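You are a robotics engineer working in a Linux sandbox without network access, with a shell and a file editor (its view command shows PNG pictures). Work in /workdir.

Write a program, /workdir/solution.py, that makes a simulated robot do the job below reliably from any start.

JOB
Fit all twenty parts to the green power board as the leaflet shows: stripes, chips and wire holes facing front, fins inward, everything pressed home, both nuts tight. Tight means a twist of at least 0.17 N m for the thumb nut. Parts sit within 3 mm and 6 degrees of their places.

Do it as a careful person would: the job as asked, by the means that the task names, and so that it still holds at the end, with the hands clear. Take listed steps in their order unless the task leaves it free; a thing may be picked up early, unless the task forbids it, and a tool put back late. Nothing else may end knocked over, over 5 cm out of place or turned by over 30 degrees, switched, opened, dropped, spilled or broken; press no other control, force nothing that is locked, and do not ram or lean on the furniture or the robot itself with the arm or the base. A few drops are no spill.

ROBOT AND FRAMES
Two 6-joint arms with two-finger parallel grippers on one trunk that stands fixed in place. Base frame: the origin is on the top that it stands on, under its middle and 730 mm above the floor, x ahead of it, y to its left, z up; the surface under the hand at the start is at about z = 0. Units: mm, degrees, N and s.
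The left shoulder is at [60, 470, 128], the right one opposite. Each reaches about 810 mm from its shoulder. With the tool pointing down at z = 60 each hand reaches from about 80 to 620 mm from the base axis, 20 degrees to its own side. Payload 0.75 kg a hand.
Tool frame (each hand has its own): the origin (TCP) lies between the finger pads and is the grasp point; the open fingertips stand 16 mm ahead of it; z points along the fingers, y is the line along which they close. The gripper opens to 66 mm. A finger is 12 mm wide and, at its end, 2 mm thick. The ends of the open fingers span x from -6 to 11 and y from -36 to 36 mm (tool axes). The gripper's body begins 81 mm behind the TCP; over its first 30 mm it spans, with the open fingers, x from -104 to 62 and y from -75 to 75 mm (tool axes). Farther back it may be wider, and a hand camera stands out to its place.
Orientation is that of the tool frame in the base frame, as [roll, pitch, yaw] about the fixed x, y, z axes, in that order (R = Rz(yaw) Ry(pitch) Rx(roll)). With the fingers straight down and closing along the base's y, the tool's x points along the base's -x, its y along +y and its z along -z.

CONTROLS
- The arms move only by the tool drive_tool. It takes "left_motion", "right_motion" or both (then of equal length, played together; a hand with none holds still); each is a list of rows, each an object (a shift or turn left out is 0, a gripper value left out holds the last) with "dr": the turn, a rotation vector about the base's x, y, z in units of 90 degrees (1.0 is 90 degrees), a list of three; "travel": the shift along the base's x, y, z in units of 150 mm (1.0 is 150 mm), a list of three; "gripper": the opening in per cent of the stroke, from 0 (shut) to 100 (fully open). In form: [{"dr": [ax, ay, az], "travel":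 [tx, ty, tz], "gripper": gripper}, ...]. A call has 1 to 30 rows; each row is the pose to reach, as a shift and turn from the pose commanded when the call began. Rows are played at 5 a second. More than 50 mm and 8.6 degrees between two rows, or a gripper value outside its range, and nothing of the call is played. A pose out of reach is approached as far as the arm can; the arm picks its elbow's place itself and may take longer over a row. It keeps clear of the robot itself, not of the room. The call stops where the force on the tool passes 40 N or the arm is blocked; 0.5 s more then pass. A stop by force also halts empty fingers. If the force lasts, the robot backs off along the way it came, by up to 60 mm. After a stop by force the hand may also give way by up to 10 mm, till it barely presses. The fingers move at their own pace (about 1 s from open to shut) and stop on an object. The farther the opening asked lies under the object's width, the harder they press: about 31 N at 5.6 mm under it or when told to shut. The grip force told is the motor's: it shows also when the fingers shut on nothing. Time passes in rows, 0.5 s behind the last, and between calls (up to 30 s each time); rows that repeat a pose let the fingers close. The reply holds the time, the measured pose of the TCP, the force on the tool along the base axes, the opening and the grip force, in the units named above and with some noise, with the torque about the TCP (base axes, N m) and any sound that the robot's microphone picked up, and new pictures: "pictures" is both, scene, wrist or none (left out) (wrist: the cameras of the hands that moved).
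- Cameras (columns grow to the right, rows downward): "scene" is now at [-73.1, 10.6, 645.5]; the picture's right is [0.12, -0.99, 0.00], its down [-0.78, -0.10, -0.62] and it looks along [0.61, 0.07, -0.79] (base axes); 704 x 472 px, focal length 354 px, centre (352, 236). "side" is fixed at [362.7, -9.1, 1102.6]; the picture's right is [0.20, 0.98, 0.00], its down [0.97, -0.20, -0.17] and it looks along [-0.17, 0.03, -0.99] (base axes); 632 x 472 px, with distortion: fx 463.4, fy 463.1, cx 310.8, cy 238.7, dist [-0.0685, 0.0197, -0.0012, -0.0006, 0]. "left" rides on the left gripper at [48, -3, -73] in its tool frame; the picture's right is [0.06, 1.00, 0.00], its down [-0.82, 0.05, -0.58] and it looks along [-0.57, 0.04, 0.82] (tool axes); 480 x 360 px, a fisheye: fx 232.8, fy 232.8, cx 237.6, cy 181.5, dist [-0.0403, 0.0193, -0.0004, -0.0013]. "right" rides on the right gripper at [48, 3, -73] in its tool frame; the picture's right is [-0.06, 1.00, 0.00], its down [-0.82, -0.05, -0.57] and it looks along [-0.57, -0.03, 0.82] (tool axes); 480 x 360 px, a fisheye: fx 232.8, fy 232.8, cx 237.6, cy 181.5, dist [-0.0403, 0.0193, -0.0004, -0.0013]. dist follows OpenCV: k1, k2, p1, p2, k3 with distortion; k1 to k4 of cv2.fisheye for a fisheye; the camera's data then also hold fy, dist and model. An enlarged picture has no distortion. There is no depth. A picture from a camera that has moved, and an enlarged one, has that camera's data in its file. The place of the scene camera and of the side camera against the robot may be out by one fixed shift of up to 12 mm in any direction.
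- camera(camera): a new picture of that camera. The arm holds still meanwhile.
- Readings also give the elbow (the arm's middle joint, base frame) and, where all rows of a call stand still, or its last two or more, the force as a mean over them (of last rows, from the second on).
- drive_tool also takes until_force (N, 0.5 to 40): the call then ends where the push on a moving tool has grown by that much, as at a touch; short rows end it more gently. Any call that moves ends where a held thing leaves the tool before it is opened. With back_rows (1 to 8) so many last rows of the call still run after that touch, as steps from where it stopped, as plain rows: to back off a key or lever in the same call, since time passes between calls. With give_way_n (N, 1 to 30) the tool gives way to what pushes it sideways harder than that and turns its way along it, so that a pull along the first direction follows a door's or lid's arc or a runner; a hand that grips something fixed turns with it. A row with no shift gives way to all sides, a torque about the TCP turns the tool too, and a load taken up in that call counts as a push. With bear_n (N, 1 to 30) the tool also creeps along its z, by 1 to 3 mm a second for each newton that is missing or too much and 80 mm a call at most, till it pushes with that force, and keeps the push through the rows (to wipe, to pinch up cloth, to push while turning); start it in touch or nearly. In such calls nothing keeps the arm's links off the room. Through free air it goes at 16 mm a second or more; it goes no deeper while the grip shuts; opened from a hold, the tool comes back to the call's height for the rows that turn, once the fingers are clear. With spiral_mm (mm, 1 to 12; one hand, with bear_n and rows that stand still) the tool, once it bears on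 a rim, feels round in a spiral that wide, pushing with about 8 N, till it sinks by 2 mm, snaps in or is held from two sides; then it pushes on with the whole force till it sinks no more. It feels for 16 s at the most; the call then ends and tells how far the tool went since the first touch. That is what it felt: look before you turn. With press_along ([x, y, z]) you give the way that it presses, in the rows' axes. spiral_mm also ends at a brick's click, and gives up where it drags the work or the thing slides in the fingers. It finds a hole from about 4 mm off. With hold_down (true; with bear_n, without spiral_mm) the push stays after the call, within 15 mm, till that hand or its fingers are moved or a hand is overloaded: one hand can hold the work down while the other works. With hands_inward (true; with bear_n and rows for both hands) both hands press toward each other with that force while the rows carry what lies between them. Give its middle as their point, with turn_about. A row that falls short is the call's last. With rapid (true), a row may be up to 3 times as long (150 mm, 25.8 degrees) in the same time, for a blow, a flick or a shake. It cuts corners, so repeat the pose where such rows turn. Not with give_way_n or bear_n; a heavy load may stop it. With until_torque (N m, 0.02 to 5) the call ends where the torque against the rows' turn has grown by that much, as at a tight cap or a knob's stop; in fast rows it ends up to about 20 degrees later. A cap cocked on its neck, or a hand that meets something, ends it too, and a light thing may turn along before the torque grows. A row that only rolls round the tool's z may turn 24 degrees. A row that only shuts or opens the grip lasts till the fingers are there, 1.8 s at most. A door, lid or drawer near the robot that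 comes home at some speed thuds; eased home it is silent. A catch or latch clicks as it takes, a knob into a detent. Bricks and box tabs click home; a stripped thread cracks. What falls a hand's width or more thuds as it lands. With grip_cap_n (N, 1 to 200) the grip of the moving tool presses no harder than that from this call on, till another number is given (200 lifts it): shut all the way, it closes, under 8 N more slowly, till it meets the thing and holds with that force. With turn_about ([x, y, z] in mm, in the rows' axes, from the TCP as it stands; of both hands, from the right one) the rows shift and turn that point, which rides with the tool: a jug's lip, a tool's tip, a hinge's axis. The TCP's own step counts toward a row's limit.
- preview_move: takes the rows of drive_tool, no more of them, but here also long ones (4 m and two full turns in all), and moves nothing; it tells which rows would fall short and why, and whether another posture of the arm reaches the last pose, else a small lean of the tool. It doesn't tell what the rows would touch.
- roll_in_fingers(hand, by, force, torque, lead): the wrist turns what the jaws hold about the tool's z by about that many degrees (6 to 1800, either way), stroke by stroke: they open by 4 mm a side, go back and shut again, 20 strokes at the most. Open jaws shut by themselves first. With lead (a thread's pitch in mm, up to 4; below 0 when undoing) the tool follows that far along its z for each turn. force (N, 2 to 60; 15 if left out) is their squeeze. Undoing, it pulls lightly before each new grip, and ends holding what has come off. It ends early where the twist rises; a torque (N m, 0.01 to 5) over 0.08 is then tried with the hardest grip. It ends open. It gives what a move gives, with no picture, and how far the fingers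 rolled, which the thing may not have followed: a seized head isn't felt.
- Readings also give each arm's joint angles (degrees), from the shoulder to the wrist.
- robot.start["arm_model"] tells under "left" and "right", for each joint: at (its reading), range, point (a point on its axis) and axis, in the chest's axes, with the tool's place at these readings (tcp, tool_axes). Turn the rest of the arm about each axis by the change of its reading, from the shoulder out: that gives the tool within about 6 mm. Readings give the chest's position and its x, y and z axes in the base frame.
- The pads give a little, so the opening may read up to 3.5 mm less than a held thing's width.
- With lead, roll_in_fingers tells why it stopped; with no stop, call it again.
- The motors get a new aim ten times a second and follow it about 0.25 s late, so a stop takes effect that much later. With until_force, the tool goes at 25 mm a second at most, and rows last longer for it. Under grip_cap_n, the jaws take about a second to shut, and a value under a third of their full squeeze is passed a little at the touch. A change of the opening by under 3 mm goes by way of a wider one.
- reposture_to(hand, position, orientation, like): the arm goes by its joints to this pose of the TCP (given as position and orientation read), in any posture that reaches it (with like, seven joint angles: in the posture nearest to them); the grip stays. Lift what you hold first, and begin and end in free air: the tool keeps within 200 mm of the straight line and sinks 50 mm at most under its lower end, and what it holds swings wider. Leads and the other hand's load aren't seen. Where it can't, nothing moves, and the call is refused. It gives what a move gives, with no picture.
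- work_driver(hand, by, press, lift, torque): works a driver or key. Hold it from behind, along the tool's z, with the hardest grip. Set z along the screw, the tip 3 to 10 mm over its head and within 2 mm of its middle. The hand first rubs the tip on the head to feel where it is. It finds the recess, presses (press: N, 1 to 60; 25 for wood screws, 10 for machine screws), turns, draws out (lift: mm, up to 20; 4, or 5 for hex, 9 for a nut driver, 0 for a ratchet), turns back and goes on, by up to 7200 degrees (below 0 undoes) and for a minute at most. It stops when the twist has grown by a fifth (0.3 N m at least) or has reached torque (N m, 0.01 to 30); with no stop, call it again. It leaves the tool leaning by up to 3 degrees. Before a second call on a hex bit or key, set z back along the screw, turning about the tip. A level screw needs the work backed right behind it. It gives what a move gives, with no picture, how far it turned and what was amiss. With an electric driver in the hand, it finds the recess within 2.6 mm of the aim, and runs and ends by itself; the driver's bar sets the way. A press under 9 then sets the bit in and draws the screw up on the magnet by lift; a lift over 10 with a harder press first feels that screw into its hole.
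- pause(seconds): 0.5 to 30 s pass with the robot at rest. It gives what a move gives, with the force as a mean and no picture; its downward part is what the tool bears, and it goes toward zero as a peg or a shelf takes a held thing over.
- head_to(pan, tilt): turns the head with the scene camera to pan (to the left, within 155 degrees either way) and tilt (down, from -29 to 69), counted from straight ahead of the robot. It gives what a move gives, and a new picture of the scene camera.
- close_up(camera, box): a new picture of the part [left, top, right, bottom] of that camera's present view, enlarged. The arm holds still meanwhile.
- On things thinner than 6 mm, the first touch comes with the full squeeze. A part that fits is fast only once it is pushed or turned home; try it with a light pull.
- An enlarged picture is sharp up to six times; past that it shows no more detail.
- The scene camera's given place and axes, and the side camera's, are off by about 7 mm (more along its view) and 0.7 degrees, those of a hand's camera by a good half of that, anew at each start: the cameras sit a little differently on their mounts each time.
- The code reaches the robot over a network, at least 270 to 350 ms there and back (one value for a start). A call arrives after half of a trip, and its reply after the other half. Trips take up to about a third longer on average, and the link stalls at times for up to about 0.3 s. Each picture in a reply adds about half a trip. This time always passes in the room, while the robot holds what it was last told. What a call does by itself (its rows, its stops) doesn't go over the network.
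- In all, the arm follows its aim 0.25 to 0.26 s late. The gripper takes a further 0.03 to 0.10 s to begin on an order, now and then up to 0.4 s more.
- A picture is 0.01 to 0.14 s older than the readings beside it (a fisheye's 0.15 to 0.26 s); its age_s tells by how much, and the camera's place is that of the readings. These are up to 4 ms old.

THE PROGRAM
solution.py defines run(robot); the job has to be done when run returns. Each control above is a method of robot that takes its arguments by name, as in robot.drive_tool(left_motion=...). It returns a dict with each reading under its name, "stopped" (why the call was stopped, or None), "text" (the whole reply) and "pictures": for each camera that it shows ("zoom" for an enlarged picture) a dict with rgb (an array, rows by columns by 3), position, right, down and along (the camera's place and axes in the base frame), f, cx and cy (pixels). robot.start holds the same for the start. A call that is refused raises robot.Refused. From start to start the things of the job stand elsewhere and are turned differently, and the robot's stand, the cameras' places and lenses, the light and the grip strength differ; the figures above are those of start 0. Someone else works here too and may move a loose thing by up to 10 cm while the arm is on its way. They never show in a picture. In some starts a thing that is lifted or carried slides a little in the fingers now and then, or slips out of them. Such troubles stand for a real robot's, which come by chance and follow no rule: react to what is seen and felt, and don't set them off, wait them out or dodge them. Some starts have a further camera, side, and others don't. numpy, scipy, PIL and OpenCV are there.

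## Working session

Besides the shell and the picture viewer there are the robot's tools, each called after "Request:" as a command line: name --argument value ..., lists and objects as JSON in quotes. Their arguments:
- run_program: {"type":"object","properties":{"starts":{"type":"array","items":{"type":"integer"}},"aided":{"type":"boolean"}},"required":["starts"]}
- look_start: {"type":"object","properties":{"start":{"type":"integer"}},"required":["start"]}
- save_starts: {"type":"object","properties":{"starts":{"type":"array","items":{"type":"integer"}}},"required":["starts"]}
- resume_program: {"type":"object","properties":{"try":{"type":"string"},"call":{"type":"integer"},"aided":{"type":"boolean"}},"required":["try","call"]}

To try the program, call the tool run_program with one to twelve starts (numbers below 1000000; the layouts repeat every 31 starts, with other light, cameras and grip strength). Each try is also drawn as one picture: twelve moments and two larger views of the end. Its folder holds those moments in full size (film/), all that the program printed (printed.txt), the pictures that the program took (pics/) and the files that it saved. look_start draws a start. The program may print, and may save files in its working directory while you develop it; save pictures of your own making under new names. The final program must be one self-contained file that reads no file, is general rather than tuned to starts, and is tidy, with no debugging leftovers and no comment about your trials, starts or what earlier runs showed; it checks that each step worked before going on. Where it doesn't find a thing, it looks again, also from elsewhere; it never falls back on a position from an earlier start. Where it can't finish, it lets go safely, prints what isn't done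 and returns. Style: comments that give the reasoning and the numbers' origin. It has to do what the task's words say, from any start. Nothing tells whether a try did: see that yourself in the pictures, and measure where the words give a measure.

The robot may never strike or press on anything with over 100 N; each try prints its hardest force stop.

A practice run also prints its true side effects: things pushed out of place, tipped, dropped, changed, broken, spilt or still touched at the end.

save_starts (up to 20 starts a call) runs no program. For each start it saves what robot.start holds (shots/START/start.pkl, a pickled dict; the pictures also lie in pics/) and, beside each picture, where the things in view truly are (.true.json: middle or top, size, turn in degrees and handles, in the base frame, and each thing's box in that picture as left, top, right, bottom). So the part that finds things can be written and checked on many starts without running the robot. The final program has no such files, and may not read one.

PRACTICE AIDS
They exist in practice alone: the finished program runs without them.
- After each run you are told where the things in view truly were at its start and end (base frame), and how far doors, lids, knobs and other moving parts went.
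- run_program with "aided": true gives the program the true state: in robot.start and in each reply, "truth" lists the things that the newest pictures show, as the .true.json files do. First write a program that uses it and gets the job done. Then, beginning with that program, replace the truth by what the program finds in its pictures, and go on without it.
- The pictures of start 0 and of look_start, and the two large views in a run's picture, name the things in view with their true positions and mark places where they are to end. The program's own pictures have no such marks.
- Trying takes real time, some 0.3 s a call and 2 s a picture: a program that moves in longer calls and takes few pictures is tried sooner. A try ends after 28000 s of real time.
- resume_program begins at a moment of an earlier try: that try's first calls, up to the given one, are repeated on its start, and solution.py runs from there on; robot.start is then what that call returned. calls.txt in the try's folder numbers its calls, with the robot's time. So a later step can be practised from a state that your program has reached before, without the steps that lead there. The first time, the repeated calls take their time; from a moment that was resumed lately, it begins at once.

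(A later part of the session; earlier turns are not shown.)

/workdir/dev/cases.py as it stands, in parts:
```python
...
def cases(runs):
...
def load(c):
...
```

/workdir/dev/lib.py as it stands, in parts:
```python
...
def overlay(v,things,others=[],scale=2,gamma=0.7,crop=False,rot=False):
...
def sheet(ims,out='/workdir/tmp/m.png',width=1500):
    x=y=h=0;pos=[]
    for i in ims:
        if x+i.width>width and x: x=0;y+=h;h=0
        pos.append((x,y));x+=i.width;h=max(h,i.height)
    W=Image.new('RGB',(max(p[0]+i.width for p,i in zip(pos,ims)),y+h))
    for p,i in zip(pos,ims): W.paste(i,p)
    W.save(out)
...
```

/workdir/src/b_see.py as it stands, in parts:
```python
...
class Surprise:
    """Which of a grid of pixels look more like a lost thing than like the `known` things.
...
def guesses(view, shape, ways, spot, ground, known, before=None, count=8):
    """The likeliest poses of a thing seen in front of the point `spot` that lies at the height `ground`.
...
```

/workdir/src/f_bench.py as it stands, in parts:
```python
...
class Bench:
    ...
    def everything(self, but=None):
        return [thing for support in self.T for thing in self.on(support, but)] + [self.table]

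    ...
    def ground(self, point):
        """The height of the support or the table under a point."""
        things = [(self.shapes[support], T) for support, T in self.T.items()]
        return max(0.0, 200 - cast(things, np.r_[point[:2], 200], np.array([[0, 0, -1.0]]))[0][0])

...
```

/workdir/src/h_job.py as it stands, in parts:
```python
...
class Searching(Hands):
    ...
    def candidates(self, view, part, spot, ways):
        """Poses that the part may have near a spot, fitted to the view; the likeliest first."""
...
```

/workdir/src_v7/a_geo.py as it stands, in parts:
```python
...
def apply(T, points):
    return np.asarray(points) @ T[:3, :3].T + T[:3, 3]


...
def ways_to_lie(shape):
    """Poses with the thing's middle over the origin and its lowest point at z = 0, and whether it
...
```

```bash
cd /workdir/dev; cat > one.py <<'E'
import os; os.environ['OMP_NUM_THREADS']='1'
from cases import *
import sys
C=list(cases([os.path.basename(p) for p in sorted(glob.glob('/workdir/runs/'+sys.argv[1]+'_*')) if os.path.exists(p+'/log.txt')]))
ims=[]
for k in map(int,sys.argv[2:]):
    job,part,view,close,spot=load(C[k]); ways=ways_to_lie(part.shape); known=job.bench.everything(part); print(k,C[k][:4],spot.round())
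    found=job.candidates(view,part,spot,ways)
    for f in found[:4]:
        print('  head q%.2f m%.0f'%(f.quality,f.merit),apply(f.T,part.shape.middle).round(),f.T[2,:3].round(1))
        im=overlay(view,[(part.shape,f.T)],known,scale=1); im.thumbnail((300,300)); ims.append(im)
    im=overlay(close,[(part.shape,found[0].T)],known,scale=1); im.thumbnail((300,300)); ims.append(im)
sheet(ims,width=1510)
E
python one.py 038 57 16 44 21
```

```text
57 ('038_start42', 'rear heat sink', 123, 126) [ 60. 177.   0.]
  head q0.25 m374 [ 41. 144.  23.] [0.3 0.  1. ]
  head q0.25 m361 [ 42. 144.  37.] [ 0.6 -0.1 -0.8]
  head q0.15 m135 [ 41. 146.  42.] [ 0.7 -0.2 -0.7]
  head q0.15 m110 [ 45. 144.  51.] [ 0.4 -0.7 -0.7]
16 ('038_start35', 'rear heat sink', 171, 174) [366. 206.   0.]
  head q0.19 m13 [335. 186.  49.] [-0.3 -1.  -0.1]
  head q0.20 m11 [354. 193.  16.] [-1.   0.  -0.2]
  head q0.15 m3 [320. 184.  45.] [-0.1  1.   0.1]
  head q0.14 m2 [336. 185.  45.] [-0.4  0.9  0.2]
44 ('038_start40', 'rear heat sink', 151, 154) [380. 196.   0.]
  head q0.39 m274 [366. 216.  44.] [ 0.7 -0.7 -0. ]
  head q0.31 m170 [362. 211.  44.] [0.4 0.6 0.7]
  head q0.26 m93 [365. 211.  38.] [0.5 0.6 0.6]
  head q0.23 m79 [358. 206.  40.] [ 0.4 -0.5 -0.8]
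21 ('038_start36', 'left thumb nut', 51, 54) [395. 255.  14.]
  head q0.88 m152 [385. 248.  26.] [-0.9  0.3 -0. ]
  head q0.82 m141 [384. 246.  27.] [-0.9  0.3 -0.2]
  head q0.85 m141 [385. 248.  26.] [-0.9  0.3  0. ]
  head q0.83 m141 [385. 246.  27.] [-0.9  0.3 -0.1]
```

View /workdir/tmp/m.png

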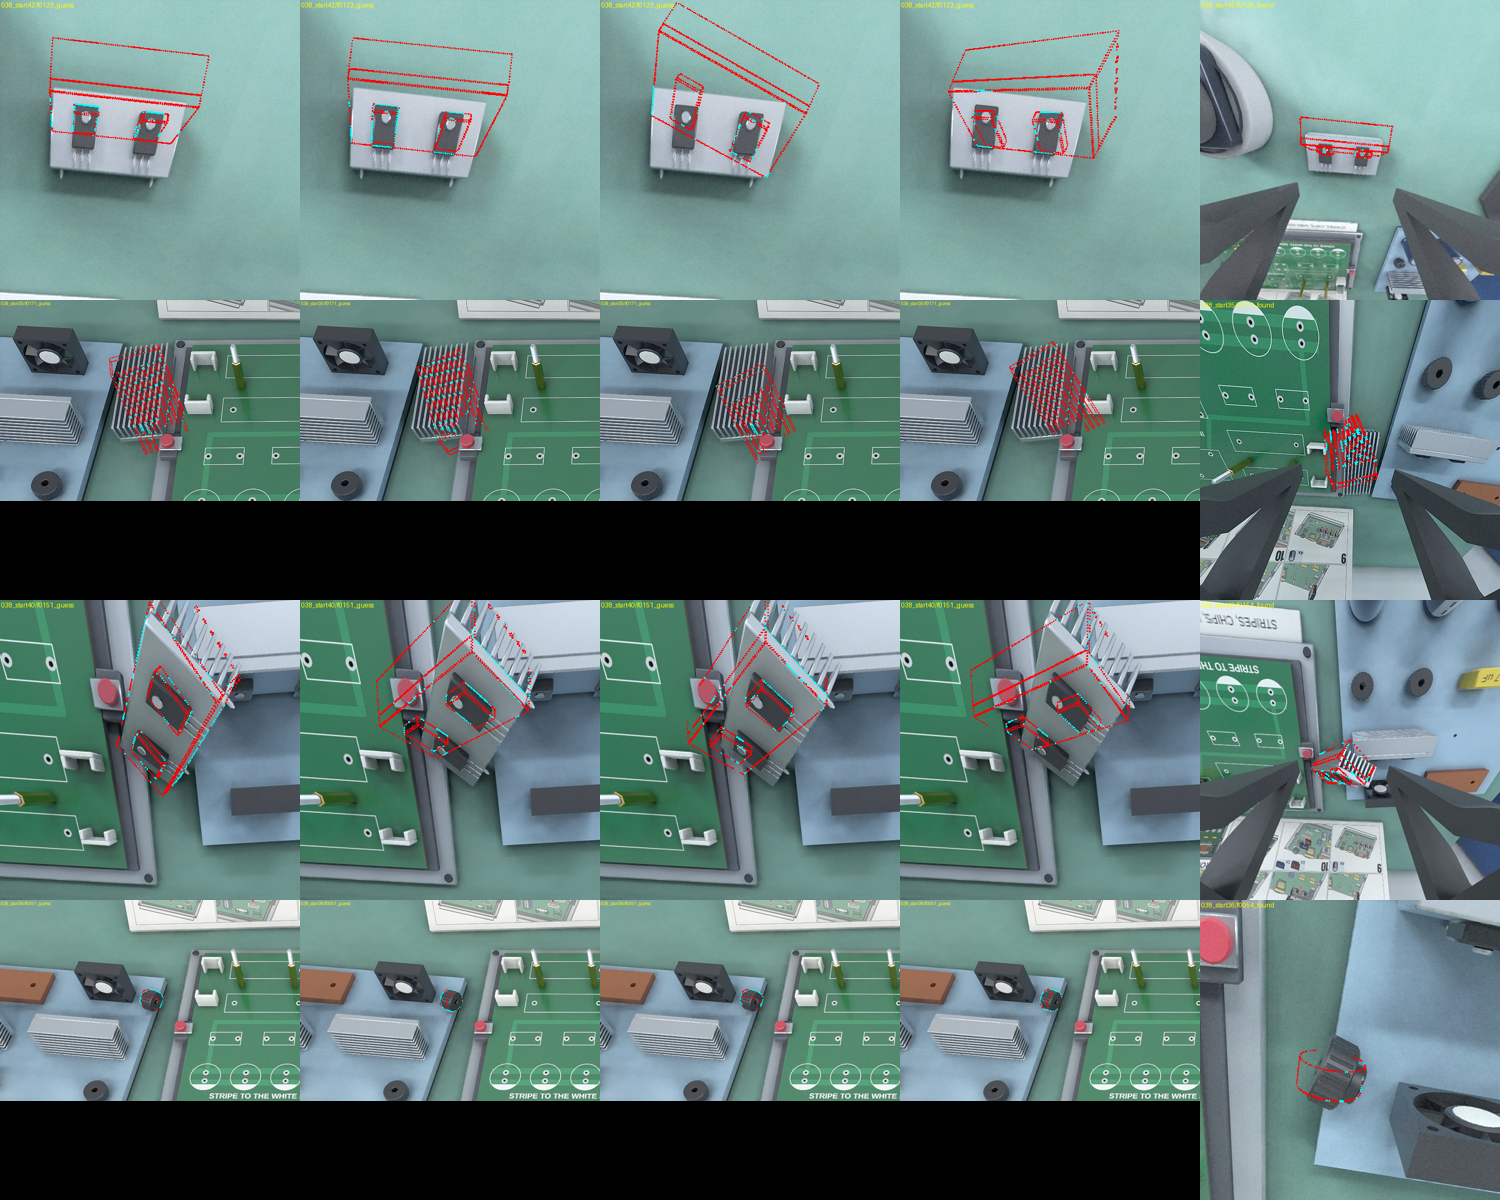

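```bash
cd /workdir/dev; cat > one2.py <<'E'
import os; os.environ['OMP_NUM_THREADS']='1'
from cases import *
import sys
C=list(cases([os.path.basename(p) for p in sorted(glob.glob('/workdir/runs/'+sys.argv[1]+'_*')) if os.path.exists(p+'/log.txt')]))
ims=[]
for k in map(int,sys.argv[2:]):
    job,part,view,close,spot=load(C[k]); ways=ways_to_lie(part.shape); known=job.bench.everything(part); print(k,C[k][:4],spot.round(),view.T[:3,3].round(),view.size)
    print([(w[2,:3].round(1).tolist(),r) for w,r in ways][:40])
    G=guesses(view,part.shape,ways,spot,job.bench.ground(spot),known+view.cover)
    for T in G:
        print('  ',apply(T,part.shape.middle).round(),T[2,:3].round(1))
        im=overlay(view,[(part.shape,T)],known,scale=1); im.thumbnail((250,250)); ims.append(im)
    px=np.stack(np.meshgrid(*(np.arange(1.0,s,2) for s in view.size)),-1); s=Surprise(view,px,part.shape,known); print(s.palette)
    for c in range(len(s.palette)): ims.append(Image.fromarray(np.clip(128+400*s.gain[...,c],0,255).astype(np.uint8)).convert('RGB').resize((250,250)))
sheet(ims,width=1510)
E
python one2.py 038 57 16; grep -n "def ways_to_lie" -A32 ../src/*.py | cut -d: -f3- | cut -c1-170
```

```text
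57 ('038_start42', 'rear heat sink', 123, 126) [ 60. 177.   0.] [ 87. 107. 263.] [480 480]
[([1.0, 0.0, 0.0], True), ([-1.0, 0.0, 0.0], True), ([-0.9, 0.0, 0.4], True), ([-0.5, 0.0, 0.9], True), ([0.5, 0.0, 0.9], True), ([0.0, 0.0, -1.0], True), ([0.0, -1.0, 0.0], True), ([0.0, 1.0, 0.0], True), ([-0.2, 0.8, -0.6], False), ([-0.7, -0.5, 0.4], False), ([0.9, 0.4, -0.0], False), ([0.9, 0.1, 0.5], False), ([0.8, 0.6, 0.3], False), ([-0.4, -0.9, 0.1], False), ([-0.9, 0.4, -0.2], False), ([-0.8, -0.3, -0.5], False), ([0.6, 0.1, -0.8], False), ([-0.6, 0.5, -0.6], False), ([-0.9, -0.5, -0.2], False), ([0.1, -0.6, -0.8], False), ([0.9, 0.0, -0.5], False), ([-0.5, 0.8, 0.4], False), ([0.2, 0.5, -0.8], False), ([0.8, -0.5, 0.4], False), ([0.8, -0.4, -0.4], False), ([-0.1, 0.4, 0.9], False), ([-0.5, -0.5, -0.7], False), ([0.0, -0.1, 1.0], False), ([-0.0, -0.9, -0.4], False), ([0.3, -0.9, -0.2], False), ([0.2, 0.8, 0.5], False), ([-0.8, 0.6, 0.3], False), ([0.5, -0.6, 0.7], False), ([0.3, 0.9, -0.4], False), ([0.5, 0.5, 0.7], False), ([0.3, -0.9, 0.3], False), ([0.0, -0.8, 0.6], False), ([-0.6, 0.4, 0.7], False), ([-0.4, -0.7, 0.6], False), ([0.5, -0.7, -0.5], False)]
   [ 40. 145.  41.] [ 0.6 -0.3 -0.7]
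   [ 41. 143.  41.] [ 0.6 -0.3 -0.7]
   [ 40. 145.  42.] [0.5 0.5 0.7]
   [ 41. 143.  42.] [0.5 0.5 0.7]
   [ 37. 146.  22.] [0.5 0.  0.9]
   [ 37. 143.  22.] [0.5 0.  0.9]
   [ 39. 141.  34.] [-0.8 -0.3 -0.5]
   [ 43. 141.  51.] [ 0.5 -0.7 -0.5]
[[ 33.  38.  43.]
 [ 62.  75.  82.]
 [138. 155. 164.]]
16 ('038_start35', 'rear heat sink', 171, 174) [366. 206.   0.] [-67.   2. 633.] [704 472]
[([1.0, 0.0, 0.0], True), ([-1.0, 0.0, 0.0], True), ([-0.9, 0.0, 0.4], True), ([-0.5, 0.0, 0.9], True), ([0.5, 0.0, 0.9], True), ([0.0, 0.0, -1.0], True), ([0.0, -1.0, 0.0], True), ([0.0, 1.0, 0.0], True), ([-0.2, 0.8, -0.6], False), ([-0.7, -0.5, 0.4], False), ([0.9, 0.4, -0.0], False), ([0.9, 0.1, 0.5], False), ([0.8, 0.6, 0.3], False), ([-0.4, -0.9, 0.1], False), ([-0.9, 0.4, -0.2], False), ([-0.8, -0.3, -0.5], False), ([0.6, 0.1, -0.8], False), ([-0.6, 0.5, -0.6], False), ([-0.9, -0.5, -0.2], False), ([0.1, -0.6, -0.8], False), ([0.9, 0.0, -0.5], False), ([-0.5, 0.8, 0.4], False), ([0.2, 0.5, -0.8], False), ([0.8, -0.5, 0.4], False), ([0.8, -0.4, -0.4], False), ([-0.1, 0.4, 0.9], False), ([-0.5, -0.5, -0.7], False), ([0.0, -0.1, 1.0], False), ([-0.0, -0.9, -0.4], False), ([0.3, -0.9, -0.2], False), ([0.2, 0.8, 0.5], False), ([-0.8, 0.6, 0.3], False), ([0.5, -0.6, 0.7], False), ([0.3, 0.9, -0.4], False), ([0.5, 0.5, 0.7], False), ([0.3, -0.9, 0.3], False), ([0.0, -0.8, 0.6], False), ([-0.6, 0.4, 0.7], False), ([-0.4, -0.7, 0.6], False), ([0.5, -0.7, -0.5], False)]
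   [334. 183.  47.] [-0.4 -0.9  0.1]
   [300. 164.  45.] [0. 1. 0.]
   [336. 184.  44.] [-0.5  0.9  0. ]
   [322. 182.  45.] [0. 1. 0.]
   [322. 175.  45.] [ 0. -1.  0.]
   [356. 189.  14.] [-1.  0.  0.]
   [327. 179.  44.] [-0.5  0.9  0. ]
   [309. 169.  45.] [ 0. -1.  0.]
[[ 33.  38.  43.]
 [ 62.  75.  82.]
 [138. 155. 164.]]
def ways_to_lie(shape):
../src/a_geo.py-183-    """Poses with the thing's middle over the origin and its lowest point at z = 0, and whether it
../src/a_geo.py-184-    would rest so by itself. They lie about 25 degrees apart, since it may also lean on something."""
../src/a_geo.py-185-    faces = ConvexHull(shape.points - shape.middle).equations
] * faces[:, :3]
3].T + faces[:, 3]).max(1) < 0.3]
../src/a_geo.py-188-    others = np.random.default_rng(0).normal(size=(600, 3))
../src/a_geo.py-189-    kept, ways = np.zeros((0, 3)), []
3], *others / norm(others, axis=1)[:, None]]):

../src/a_geo.py-192-            kept = np.vstack([kept, down])
../src/a_geo.py-193-            across = np.cross(down, np.eye(3)[np.argmin(np.abs(down))])
../src/a_geo.py-194-            T = np.eye(4)
3] = across / norm(across), np.cross(across, down) / norm(across), -down
../src/a_geo.py-196-            T = T @ pose(*-shape.middle)

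../src/a_geo.py-198-    return ways
../src/a_geo.py-199-
../src/a_geo.py-200-

../src/a_geo.py-202-    """Points spread over the faces of the solids."""
../src/a_geo.py-203-    shares = np.array([(i, j, parts - i - j) for i in range(parts + 1) for j in range(parts + 1 - i)]) / parts
../src/a_geo.py-204-    points = [(shares @ s.points[ConvexHull(s.points).simplices]).reshape(-1, 3) for s in solids]
../src/a_geo.py-205-    return np.unique(np.vstack(points).round(1), axis=0)
```

View /workdir/tmp/m.png

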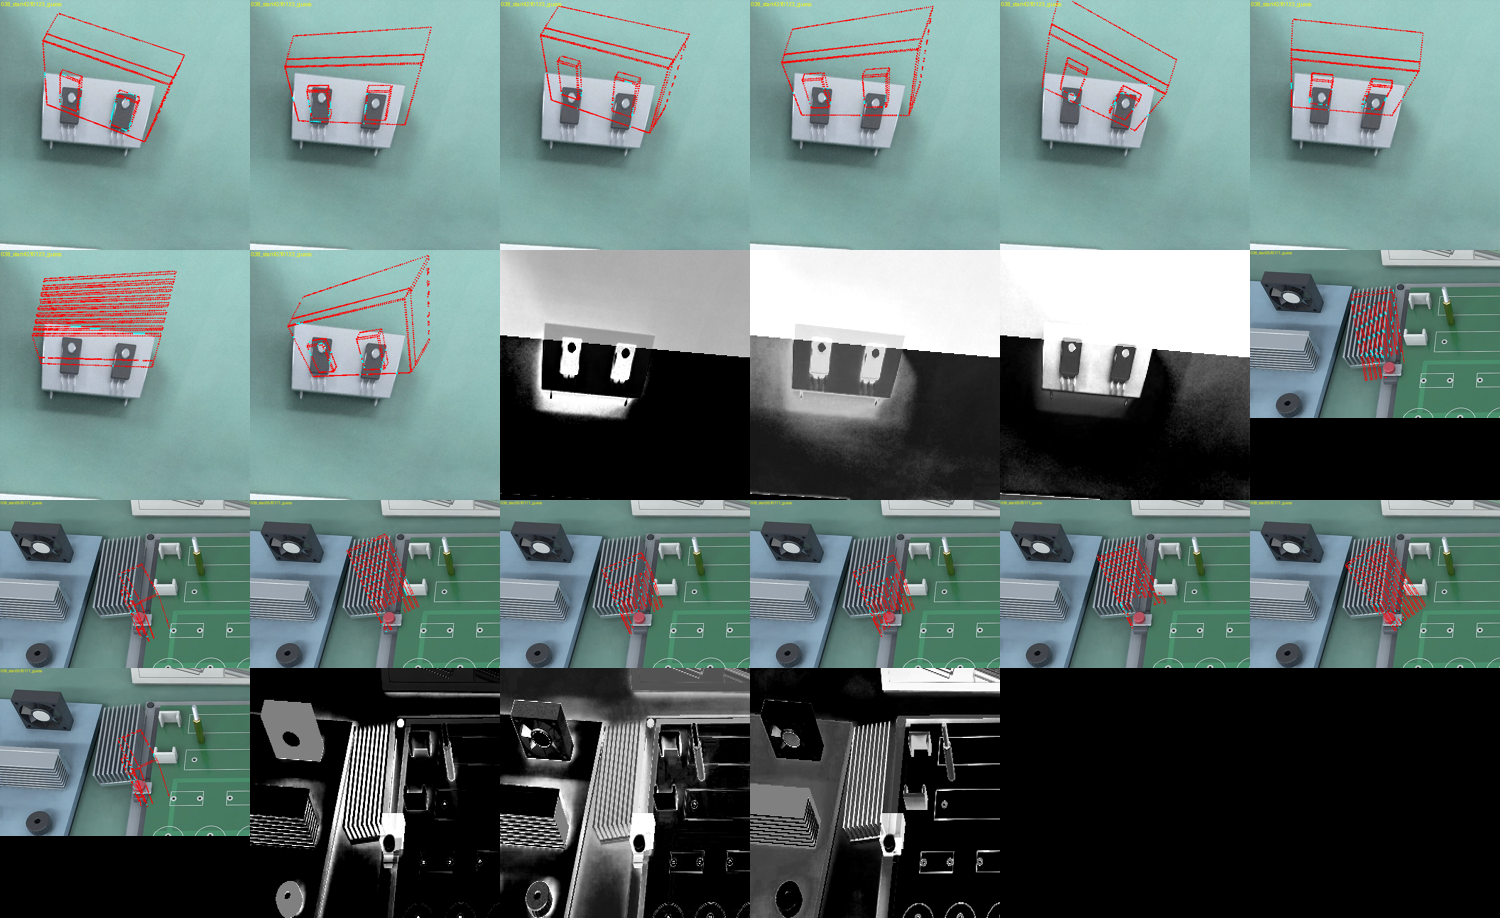

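```bash
cd /workdir; cat src/c_models.py | cut -c1-190; cat dev/params.json | head -c 1500
```

```text
# ------------------------------------------------------------------------------------------------
# The kit. Sizes were measured from enlarged pictures taken from several sides. The board's frame
# lies in the middle of its top face, x to the back and y to the left. A part's frame lies in the
# middle of the face that it stands on, and is parallel to the board's once the part is fitted.
# ------------------------------------------------------------------------------------------------

GREEN, FOAM, TABLE, SHADE = (43, 96, 66), (105, 140, 168), (76, 120, 109), (62, 75, 82)
WHITE, BLACK, HOLE, STEEL = (195, 208, 207), (33, 38, 43), (12, 12, 14), (138, 155, 164)
YELLOW, BLUE, NAVY, RED = (175, 163, 58), (33, 77, 147), (38, 54, 78), (150, 42, 48)
LIME, BROWN, BRASS, COPPER = (54, 142, 80), (118, 73, 52), (120, 100, 25), (125, 80, 48)


# Where the pins of each kind of part stand, and so its holes in the board.
PINS = {'relay': [(6, 11), (-6, 11), (0, -11)], 'film': [(0, -13.5), (0, 13.5)], 'striped': [(-5, 0), (5, 0)],
        'small': list(itertools.product((-10, 10), (-8, 8))), 'large': list(itertools.product((-17, 17), (-15, 15))),
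        'choke': [(0, -12), (0, 12)], 'sink': [(0, -36), (0, 36)]}


def pins(kind):
    return [turned([(1, 0), (1, -5), (0.4, -6)], STEEL, traced=False, sides=12).moved(pose(x, y)) for x, y in PINS[kind]]


def relay():
    """The strokes of the word RELAY on its top tell which way up and round it is."""
    height = P('relay.h', 22)
    word = [[(-2.2, 10.1), (2.1, 10.1), (2, 7.4), (0, 7.4), (-0.2, 10.1)], [(-0.2, 8.4), (-2.2, 7.1)],
            [(2.1, 2.4), (2.1, 5.2), (-2.1, 5.2), (-2.1, 2.3)], [(0, 5.2), (0, 2.6)], [(2.2, 0.7), (-2.1, 0.7), (-2.1, -1.8)],
            [(-2.2, -2.8), (2.2, -4.6), (-2.2, -6.4)], [(-1, -3.4), (-1, -5.8)],
            [(2.2, -7), (-0.3, -8.7), (2.2, -10.3)], [(-0.3, -8.7), (-2.2, -8.7)]]
    strokes = [Solid(np.vstack([arc(0.6, height + z, sides=8) + (*end, 0) for end in ends for z in (0, 0.01)]), WHITE, False)
               for line in word for ends in zip(line, line[1:])]
    return [box(P('relay.x', 10), P('relay.y', 15), (0, height), BLACK, P('relay.b', 1)), *pins('relay'), *strokes]


def film_capacitor():
    return [box(P('film.x', 7.5), P('film.y', 16), (0, P('film.h', 25)), YELLOW, P('film.b', 1)), *pins('film')]


def large_transformer():
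    top = P('lT.h', 44)
    return [box(P('lT.bx', 20), P('lT.by', 20), (0, P('lT.bh', 4)), BLACK, P('lT.bb', 0.6)),
            box(P('lT.x', 9), P('lT.y', 26.7), (P('lT.z', 4), top - 0.2), BLACK, P('lT.b', 1)),
            box(P('lT.tx', 6), P('lT.ty', 27), (4, top), YELLOW, 0.2),
            box(P('lT.cx', 22), P('lT.cy', 18), (P('lT.c0', 11), P('lT.c1', 36)), YELLOW, P('lT.cb', 4)), *pins('large')]


def small_transformer():
    top = P('sT.h', 25)
    return [box(P('sT.bx', 12.5), P('sT.by', 11), (0, P('sT.bh', 3)), BLACK, P('sT.bb', 0.6)),
            box(P('sT.x', 5.5), P('sT.y', 13.2), (P('sT.z', 3), top - 0.2), BLACK, P('sT.b', 1)),
            box(P('sT.tx', 3.5), P('sT.ty', 13.5), (3, top), BLUE, 0.2),
            box(P('sT.cx', 12), P('sT.cy', 9), (P('sT.c0', 7), P('sT.c1', 20)), BLUE, P('sT.cb', 2.5)), *pins('small')]


def choke():
    r, w, b, inner = P('chk.r', 17.8), P('chk.w', 9), P('chk.b', 1.5), P('chk.i', 7)
    loop = [(r, w - b), (r - b, w), (inner + b, w), (inner, w - b)]
    wire = Solid([(x, j * P('chk.t', 0.7), k * z) for x, z in loop for j in (-1, 1) for k in (-1, 1)], COPPER)
    ring = [wire.moved(pose(yaw=P('chk.a', 0) * 3 + k * 360 / 22)) for k in range(22)]
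    ring.append(turned([(P('chk.cr', 16.3), k * P('chk.cw', 7.5)) for k in (-1, 1)], (60, 115, 75), traced=False))
    return [box(P('chk.bx', 10), P('chk.by', 16), (0, P('chk.bh', 3)), WHITE, P('chk.bb', 0.6)),
            *[s.moved(pose(0, 0, P('chk.z', 21), pitch=90)) for s in ring], *pins('choke')]


def striped_capacitor():
    r, h, b, s = P('cap.r', 15), P('cap.h', 45), P('cap.b', 1.2), P('cap.s', 26)
    stripe = [(r + 0.1, P('cap.s0', 3)), (r + 0.1, h - b), (r - b + 0.1, h + 0.05)]
    return [turned([(r, 0), (r, h - b), (r - b, h)], NAVY),
            turned(stripe, WHITE, start=180 - s, end=180 + s, sides=8),
            flat(np.vstack([arc(r - b + 0.1, h + 0.05, 180 - s, 180 + s, 8), [(-1, 0, h + 0.05)]]), WHITE),
            disc(0, 0, h + 0.06, P('cap.d', 11.5), (170, 174, 184), 2), *pins('striped')]


def heat_sink():
    """Nine fins towards -x, with shade between their tips; the two transistors sit on the back."""
    y, h, back, thick = P('hs.y', 45), P('hs.h', 42), P('hs.back', 12), P('hs.fin', 1.6)
    lows = np.linspace(P('hs.low', 0.3), h - thick, 9)
    return [box((6, back), y, (lows[0], h), STEEL, 0.3), box((-11, 6), y - 0.3, (1, 41), SHADE, traced=False),
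            *[box((P('hs.front', -12), 6 if k in (0, 8) else -11), y, (z, z + thick), STEEL) for k, z in enumerate(lows)],
            *[box((back, P('hs.tx', 16.5)), (k * P('hs.t0', 14), k * P('hs.t1', 30)), (P('hs.tz0', 10), P('hs.tz1', 31)),
                  BLACK, 0.6) for k in (-1, 1)], *pins('sink')]


def fan():
    side = P('fan.w', 7.5)
    hubs = [disc(0, 0, side, P('fan.hub', 8), WHITE).moved(pose(0, 0, 25, roll=r)) for r in (-90, 90)]
    return [box(P('fan.x', 25), side, (0, P('fan.h', 50)), BLACK), *hubs]


def clamp_bar():
    h = P('bar.h', 9)
    return [box(P('bar.x', 20), P('bar.y', 46), (0, h), BROWN),
            *[disc(0, k * P('bar.hy', 30), h, P('bar.hr', 3), HOLE) for k in (-1, 1)]]


def thumb_nut():
    r, h, b = P('nut.r', 11.2), P('nut.h', 16), P('nut.b', 0.6)
    return [turned([(r, P('nut.z', 6)), (r, h - b), (r - b, h)], BLACK),
            turned([(P('nut.n', 6), 0), (P('nut.n', 6), 6)], BLACK, traced=False),
            disc(0, 0, h, P('nut.hole', 3), HOLE)]


def fuse():
    """Its frame lies in the middle of its axis."""
    r, end, cap = P('fuse.r', 5.1), P('fuse.l', 19), P('fuse.c', 10.5)
    caps = [turned([(r, k * cap), (r, k * (end - 0.9)), (r - 0.9, k * end)], STEEL) for k in (-1, 1)]
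    tube = turned([(P('fuse.t', 4.9), -cap), (P('fuse.t', 4.9), cap)], (200, 195, 175))
    return [s.moved(pose(roll=90)) for s in (tube, *caps)]


def terminal_block():
    x, h = P('term.x', 7), P('term.h', 16)
    wires = [patch(0, k * P('term.p', 7.6), x, P('term.wh', 3), P('term.ww', 2.5), HOLE).moved(pose(0, 0, P('term.wz', 6), pitch=-90))
             for k in (-1, 0, 1)]
    screws = [disc(P('term.sx', 0), k * P('term.p', 7.6), h + P('term.sz', 0.3), P('term.sr', 2.3), STEEL) for k in (-1, 0, 1)]
    return [box(x, P('term.y', 12.5), (0, h), LIME, P('term.b', 0.8)), box(P('term.tx', 4), P('term.ty', 9.5), (P('term.tz', -8), 0), LIME), *wires, *screws]


def blue_card():
    t = P('card.t', 0.8)
    return [box(t, P('blue.y', 25), (0, P('blue.h', 30)), BLUE, 0.2), box(t, P('blue.ty', 21), (-8, 0), BLUE),
            box((P('card.cx', -3.3), -t), (P('blue.c0', -6), P('blue.c1', 14)), (P('blue.cz0', 12), P('blue.cz1', 20)), BLACK, 0.5)]


def red_card():
    t = P('card.t', 0.8)
    return [box(t, P('red.y', 19), (0, P('red.h', 30)), RED, 0.2), box(t, P('red.ty', 15), (-8, 0), RED),
            box((P('card.cx', -3.3), -t), (P('red.c0', -5), P('red.c1', 11)), (P('red.cz0', 12), P('red.cz1', 20)), BLACK, 0.5)]


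def board():
    solids = [box(P('pcb.x', 100), P('pcb.y', 140), (-1.6, 0), GREEN),
              box(106, 146, (-10, -2), (60, 62, 68), traced=False),
              box(117, 159, (-22, -11), (105, 112, 125), traced=False),
              box((-139, -117), 150, (-22, -21.5), WHITE, traced=False)]
    line = P('pcb.line', 0.3)

    def pads(x, y, places):
        for dx, dy in places:
            solids.extend([disc(x + dx, y + dy, 0, P('pcb.ring', 3), (165, 170, 170), 3), disc(x + dx, y + dy, 0, P('pcb.hole', 1.55), HOLE, 4)])

    def printed(x, y, half_x, half_y, places):
        solids.extend([patch(x, y, 0, half_x + line, half_y + line, WHITE), patch(x, y, 0, half_x - line, half_y - line, GREEN, 2)])
        pads(x, y, places)

    for y in (115, 73, 31, -11):
        r = P('pcb.capr', 16)
        solids += [disc(-70, y, 0, r + line, WHITE),
                   flat(arc(r - line, 0, -P('pcb.capa', 125), P('pcb.capa', 125), 32) + (-70, y, 0), GREEN, 2)]
        pads(-70, y, PINS['striped'])
    for y in (100, 42):
        printed(-22, y, P('pcb.fx', 8.5), P('pcb.fy', 17), PINS['film'])
    for x in (26, 74):
        printed(x, 60, P('pcb.hx', 13), P('pcb.hy', 46), PINS['sink'])
    printed(-12, -16, P('pcb.sx', 13.5), P('pcb.sy', 14.5), PINS['small'])
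    printed(62, -36, P('pcb.lx', 23), P('pcb.ly', 28), PINS['large'])
    printed(74, -109, P('pcb.cx', 12), P('pcb.cy', 19), PINS['choke'])
    printed(28, -109, P('pcb.rx', 11), P('pcb.ry', 16), PINS['relay'])
    for y in (P('post.y0', 30), P('post.y1', 90)):
        r, h, s, top = P('post.r', 4), P('post.h', 40), P('post.s', 2.5), P('post.top', 62)
        solids += [s.moved(pose(P('post.x', 50), y)) for s in (
            turned([(r, 0), (r, h)], BRASS, sides=6), turned([(s, h), (s, top - s), (0.7 * s, top - 0.3 * s), (0.1, top)], WHITE, sides=16))]
    for k in (-1, 1):
        x0, x1, x2, y0, y1, h = P('g.x0', 18), P('g.x1', 25.5), P('g.x2', 28.5), P('g.y0', 8), P('g.y1', 11), P('g.h', 14)
        walls = [box((k * x1, k * x2), y1, (0, h), WHITE, P('g.b', 0.7))]
        walls += [box((k * x0, k * x1), (j * y0, j * y1), (0, h), WHITE, P('g.b', 0.7)) for j in (-1, 1)]
        solids += [s.moved(pose(P('g.x', 50), P('g.y', 124))) for s in walls]

    def socket(x, y, half_x, half_y, height, wall_x, wall_y, colour):
        solids.extend([box((x - half_x, x + half_x), (y - half_y, y + half_y), (0, height), colour),
                       patch(x, y, height, half_x - wall_x, half_y - wall_y, np.array(colour) * 0.4)])

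    socket(P('sb.x', -14), P('sb.y', -100), P('s.hx', 5), P('sb.hy', 26), P('s.h', 8), P('s.wx', 3.5), P('s.wy', 4), WHITE)
    socket(P('sr.x', -47), P('sr.y', -94), P('s.hx', 5), P('sr.hy', 20), P('s.h', 8), P('s.wx', 3.5), P('s.wy', 4), WHITE)
    socket(P('st.x', -79), P('st.y', -118), P('st.hx', 8), P('st.hy', 13), P('st.h', 9), P('st.wx', 3), P('st.wy', 3), LIME)
    for k in (-1, 1):
        y0, y1, h = P('cl.y0', 11.5), P('cl.y1', 17.5), P('cl.h', 13)
        clip = [box((j * P('cl.x0', 5.3), j * P('cl.x1', 7.3)), (k * y0, k * y1), (0, h), BRASS, 0.4) for j in (-1, 1)]
        clip += [box(6, (k * y0, k * y1), (0, P('cl.z', 3)), BRASS),
                 box(P('cl.sx', 3), (k * P('cl.s0', 19.6), k * P('cl.s1', 21.6)), (0, P('cl.sh', 10)), BRASS, 0.4)]
        solids += [s.moved(pose(P('cl.x', -79), P('cl.y', -65))) for s in clip]
    for k in (-1, 1):
        solids.append(box(11, (k * 136, k * 158), (-10, P('knob.h', 12)), RED, traced=False))
    return solids


def finger():
    """The finger on the tool's +y side with the grip shut: a wedge that meets the other at its tip."""
    tip = [(P('f.near', 7.3), 0, 16), (P('f.far', -2.4), 0, 16)]
    root = [(x, y, -25) for x in (P('f.nx', 16), P('f.fx', -16.5)) for y in (P('f.ny', 4), P('f.oy', 18))]
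    knuckle = turned([(12, 6.5), (12, 28)], BLACK, traced=False, sides=16).moved(pose(13.5, 0, -49, roll=-90))
    shank = Solid([(x, y, z) for x, y0, z in ((16.5, 3.3, -24), (-17, 3.3, -24), (21, 6, -60), (-30, 6, -55), (21, 6, -80), (-21, 6, -80))
                   for y in (y0, 20 if z > -30 else 36)], BLACK, traced=False)
    return [Solid(tip + root, BLACK), knuckle, shank]


def finger_pair(opening):
    right = finger()
    left = [s.moved(np.diag([1, -1, 1, 1.0])) for s in right]
    return [s.moved(pose(y=opening / 2)) for s in right] + [s.moved(pose(y=-opening / 2)) for s in left]


def gripper_body():
    """What stands behind the fingers: the body as the robot's data give it, and the camera."""
    return [box((-104, 62), 75, (-111, -81), BLACK), box((32, 76), 23, (-105, -62), BLACK)]


def mat(half_x, half_y):
    """Its frame lies in the middle of the foam's top face."""
    return [box(half_x, half_y, (P('mat.z', -10), 0), FOAM), box(half_x, half_y, (-14, P('mat.z', -10)), BLACK, traced=False)]


def table():
    """As much of its top as the hands reach, and the foot of the robot's mast, in the base frame."""
    return [box((40, 640), 600, (-20, 0), TABLE, traced=False),
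            turned([(56, 0), (56, 20), (35, 150)], SHADE, traced=False, sides=16)]
{
"at.barx": 93.056,
"at.bary": 49.971,
"at.bluex": -10.439,
"at.bluey": 72.262,
"at.cap1x": -97.782,
"at.cap1y": 96.141,
"at.cap2x": -97.729,
"at.cap2y": 32.269,
"at.cap3x": -97.762,
"at.cap3y": -31.442,
"at.cap4x": -97.844,
"at.cap4y": -95.26,
"at.chkx": 66.081,
"at.chky": -52.034,
"at.fanx": 93.015,
"at.fany": -71.014,
"at.film1x": -36.807,
"at.film1y": 94.637,
"at.film2x": -36.807,
"at.film2y": 25.531,
"at.fusex": -78.061,
"at.fusey": 77.089,
"at.fusez": 12.0,
"at.hs1x": 21.205,
"at.hs1y": 65.504,
"at.hs2x": 21.325,
"at.hs2y": -65.452,
"at.lTx": 66.071,
"at.lTy": 35.972,
"at.nut1x": -36.75,
"at.nut1y": -38.948,
"at.nut2x": -36.735,
"at.nut2y": -98.946,
"at.redx": -14.342,
"at.redy": -12.213,
"at.relayx": -78.01,
"at.relayy": -81.047,
"at.sTx": -11.968,
"at.sTy": -84.539,
"at.termx": -78.09,
"at.termy": -3.951,
"bar.h": 9.0,
"bar.hr": 3.0,
"bar.hy": 30.0,
"blue.c0": -6.256,
"blue.c1": 14.092,
"blue.cz0": 17.504,
"blue.cz1": 25.696,
"blue.h": 36.33,
"blue.y": 25.809,
"cap.b": 1.2,
"cap.d": 11.0,
"cap.h": 44.5,
"cap.r": 15.0,
"cap.s": 27.5,
"cap.s0": 3.0,
"card.cx": -4.06,
"card.t": 0.872,
"chk.a": 2.689,
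"chk.b": 1.896,
"chk.bb": 0.6,
"chk.bh": 3.919,
"chk.bx": 10.92,
"chk.by": 17.962,
"chk.cr": 16.3,
"chk.cw": 7.5,
"chk.i": 6.994,
"chk.r": 17.985,
"chk.t": 0.6,
"chk.w": 8.879,
"chk.z": 21.905,
"cl.h": 12.0,
"cl.s0": 20.1,
"cl.s1": 22.0,
"cl.sh": 10.0,
"cl.sx": 2.9,
"cl.x": -82.0,
"cl.x0": 5.4,
"cl.x1": 7.4,
"cl.y": -64.0,
"cl.y0": 11.7,
"cl.y1": 17.3,
"cl.z": 4.0,
"f.far":
```

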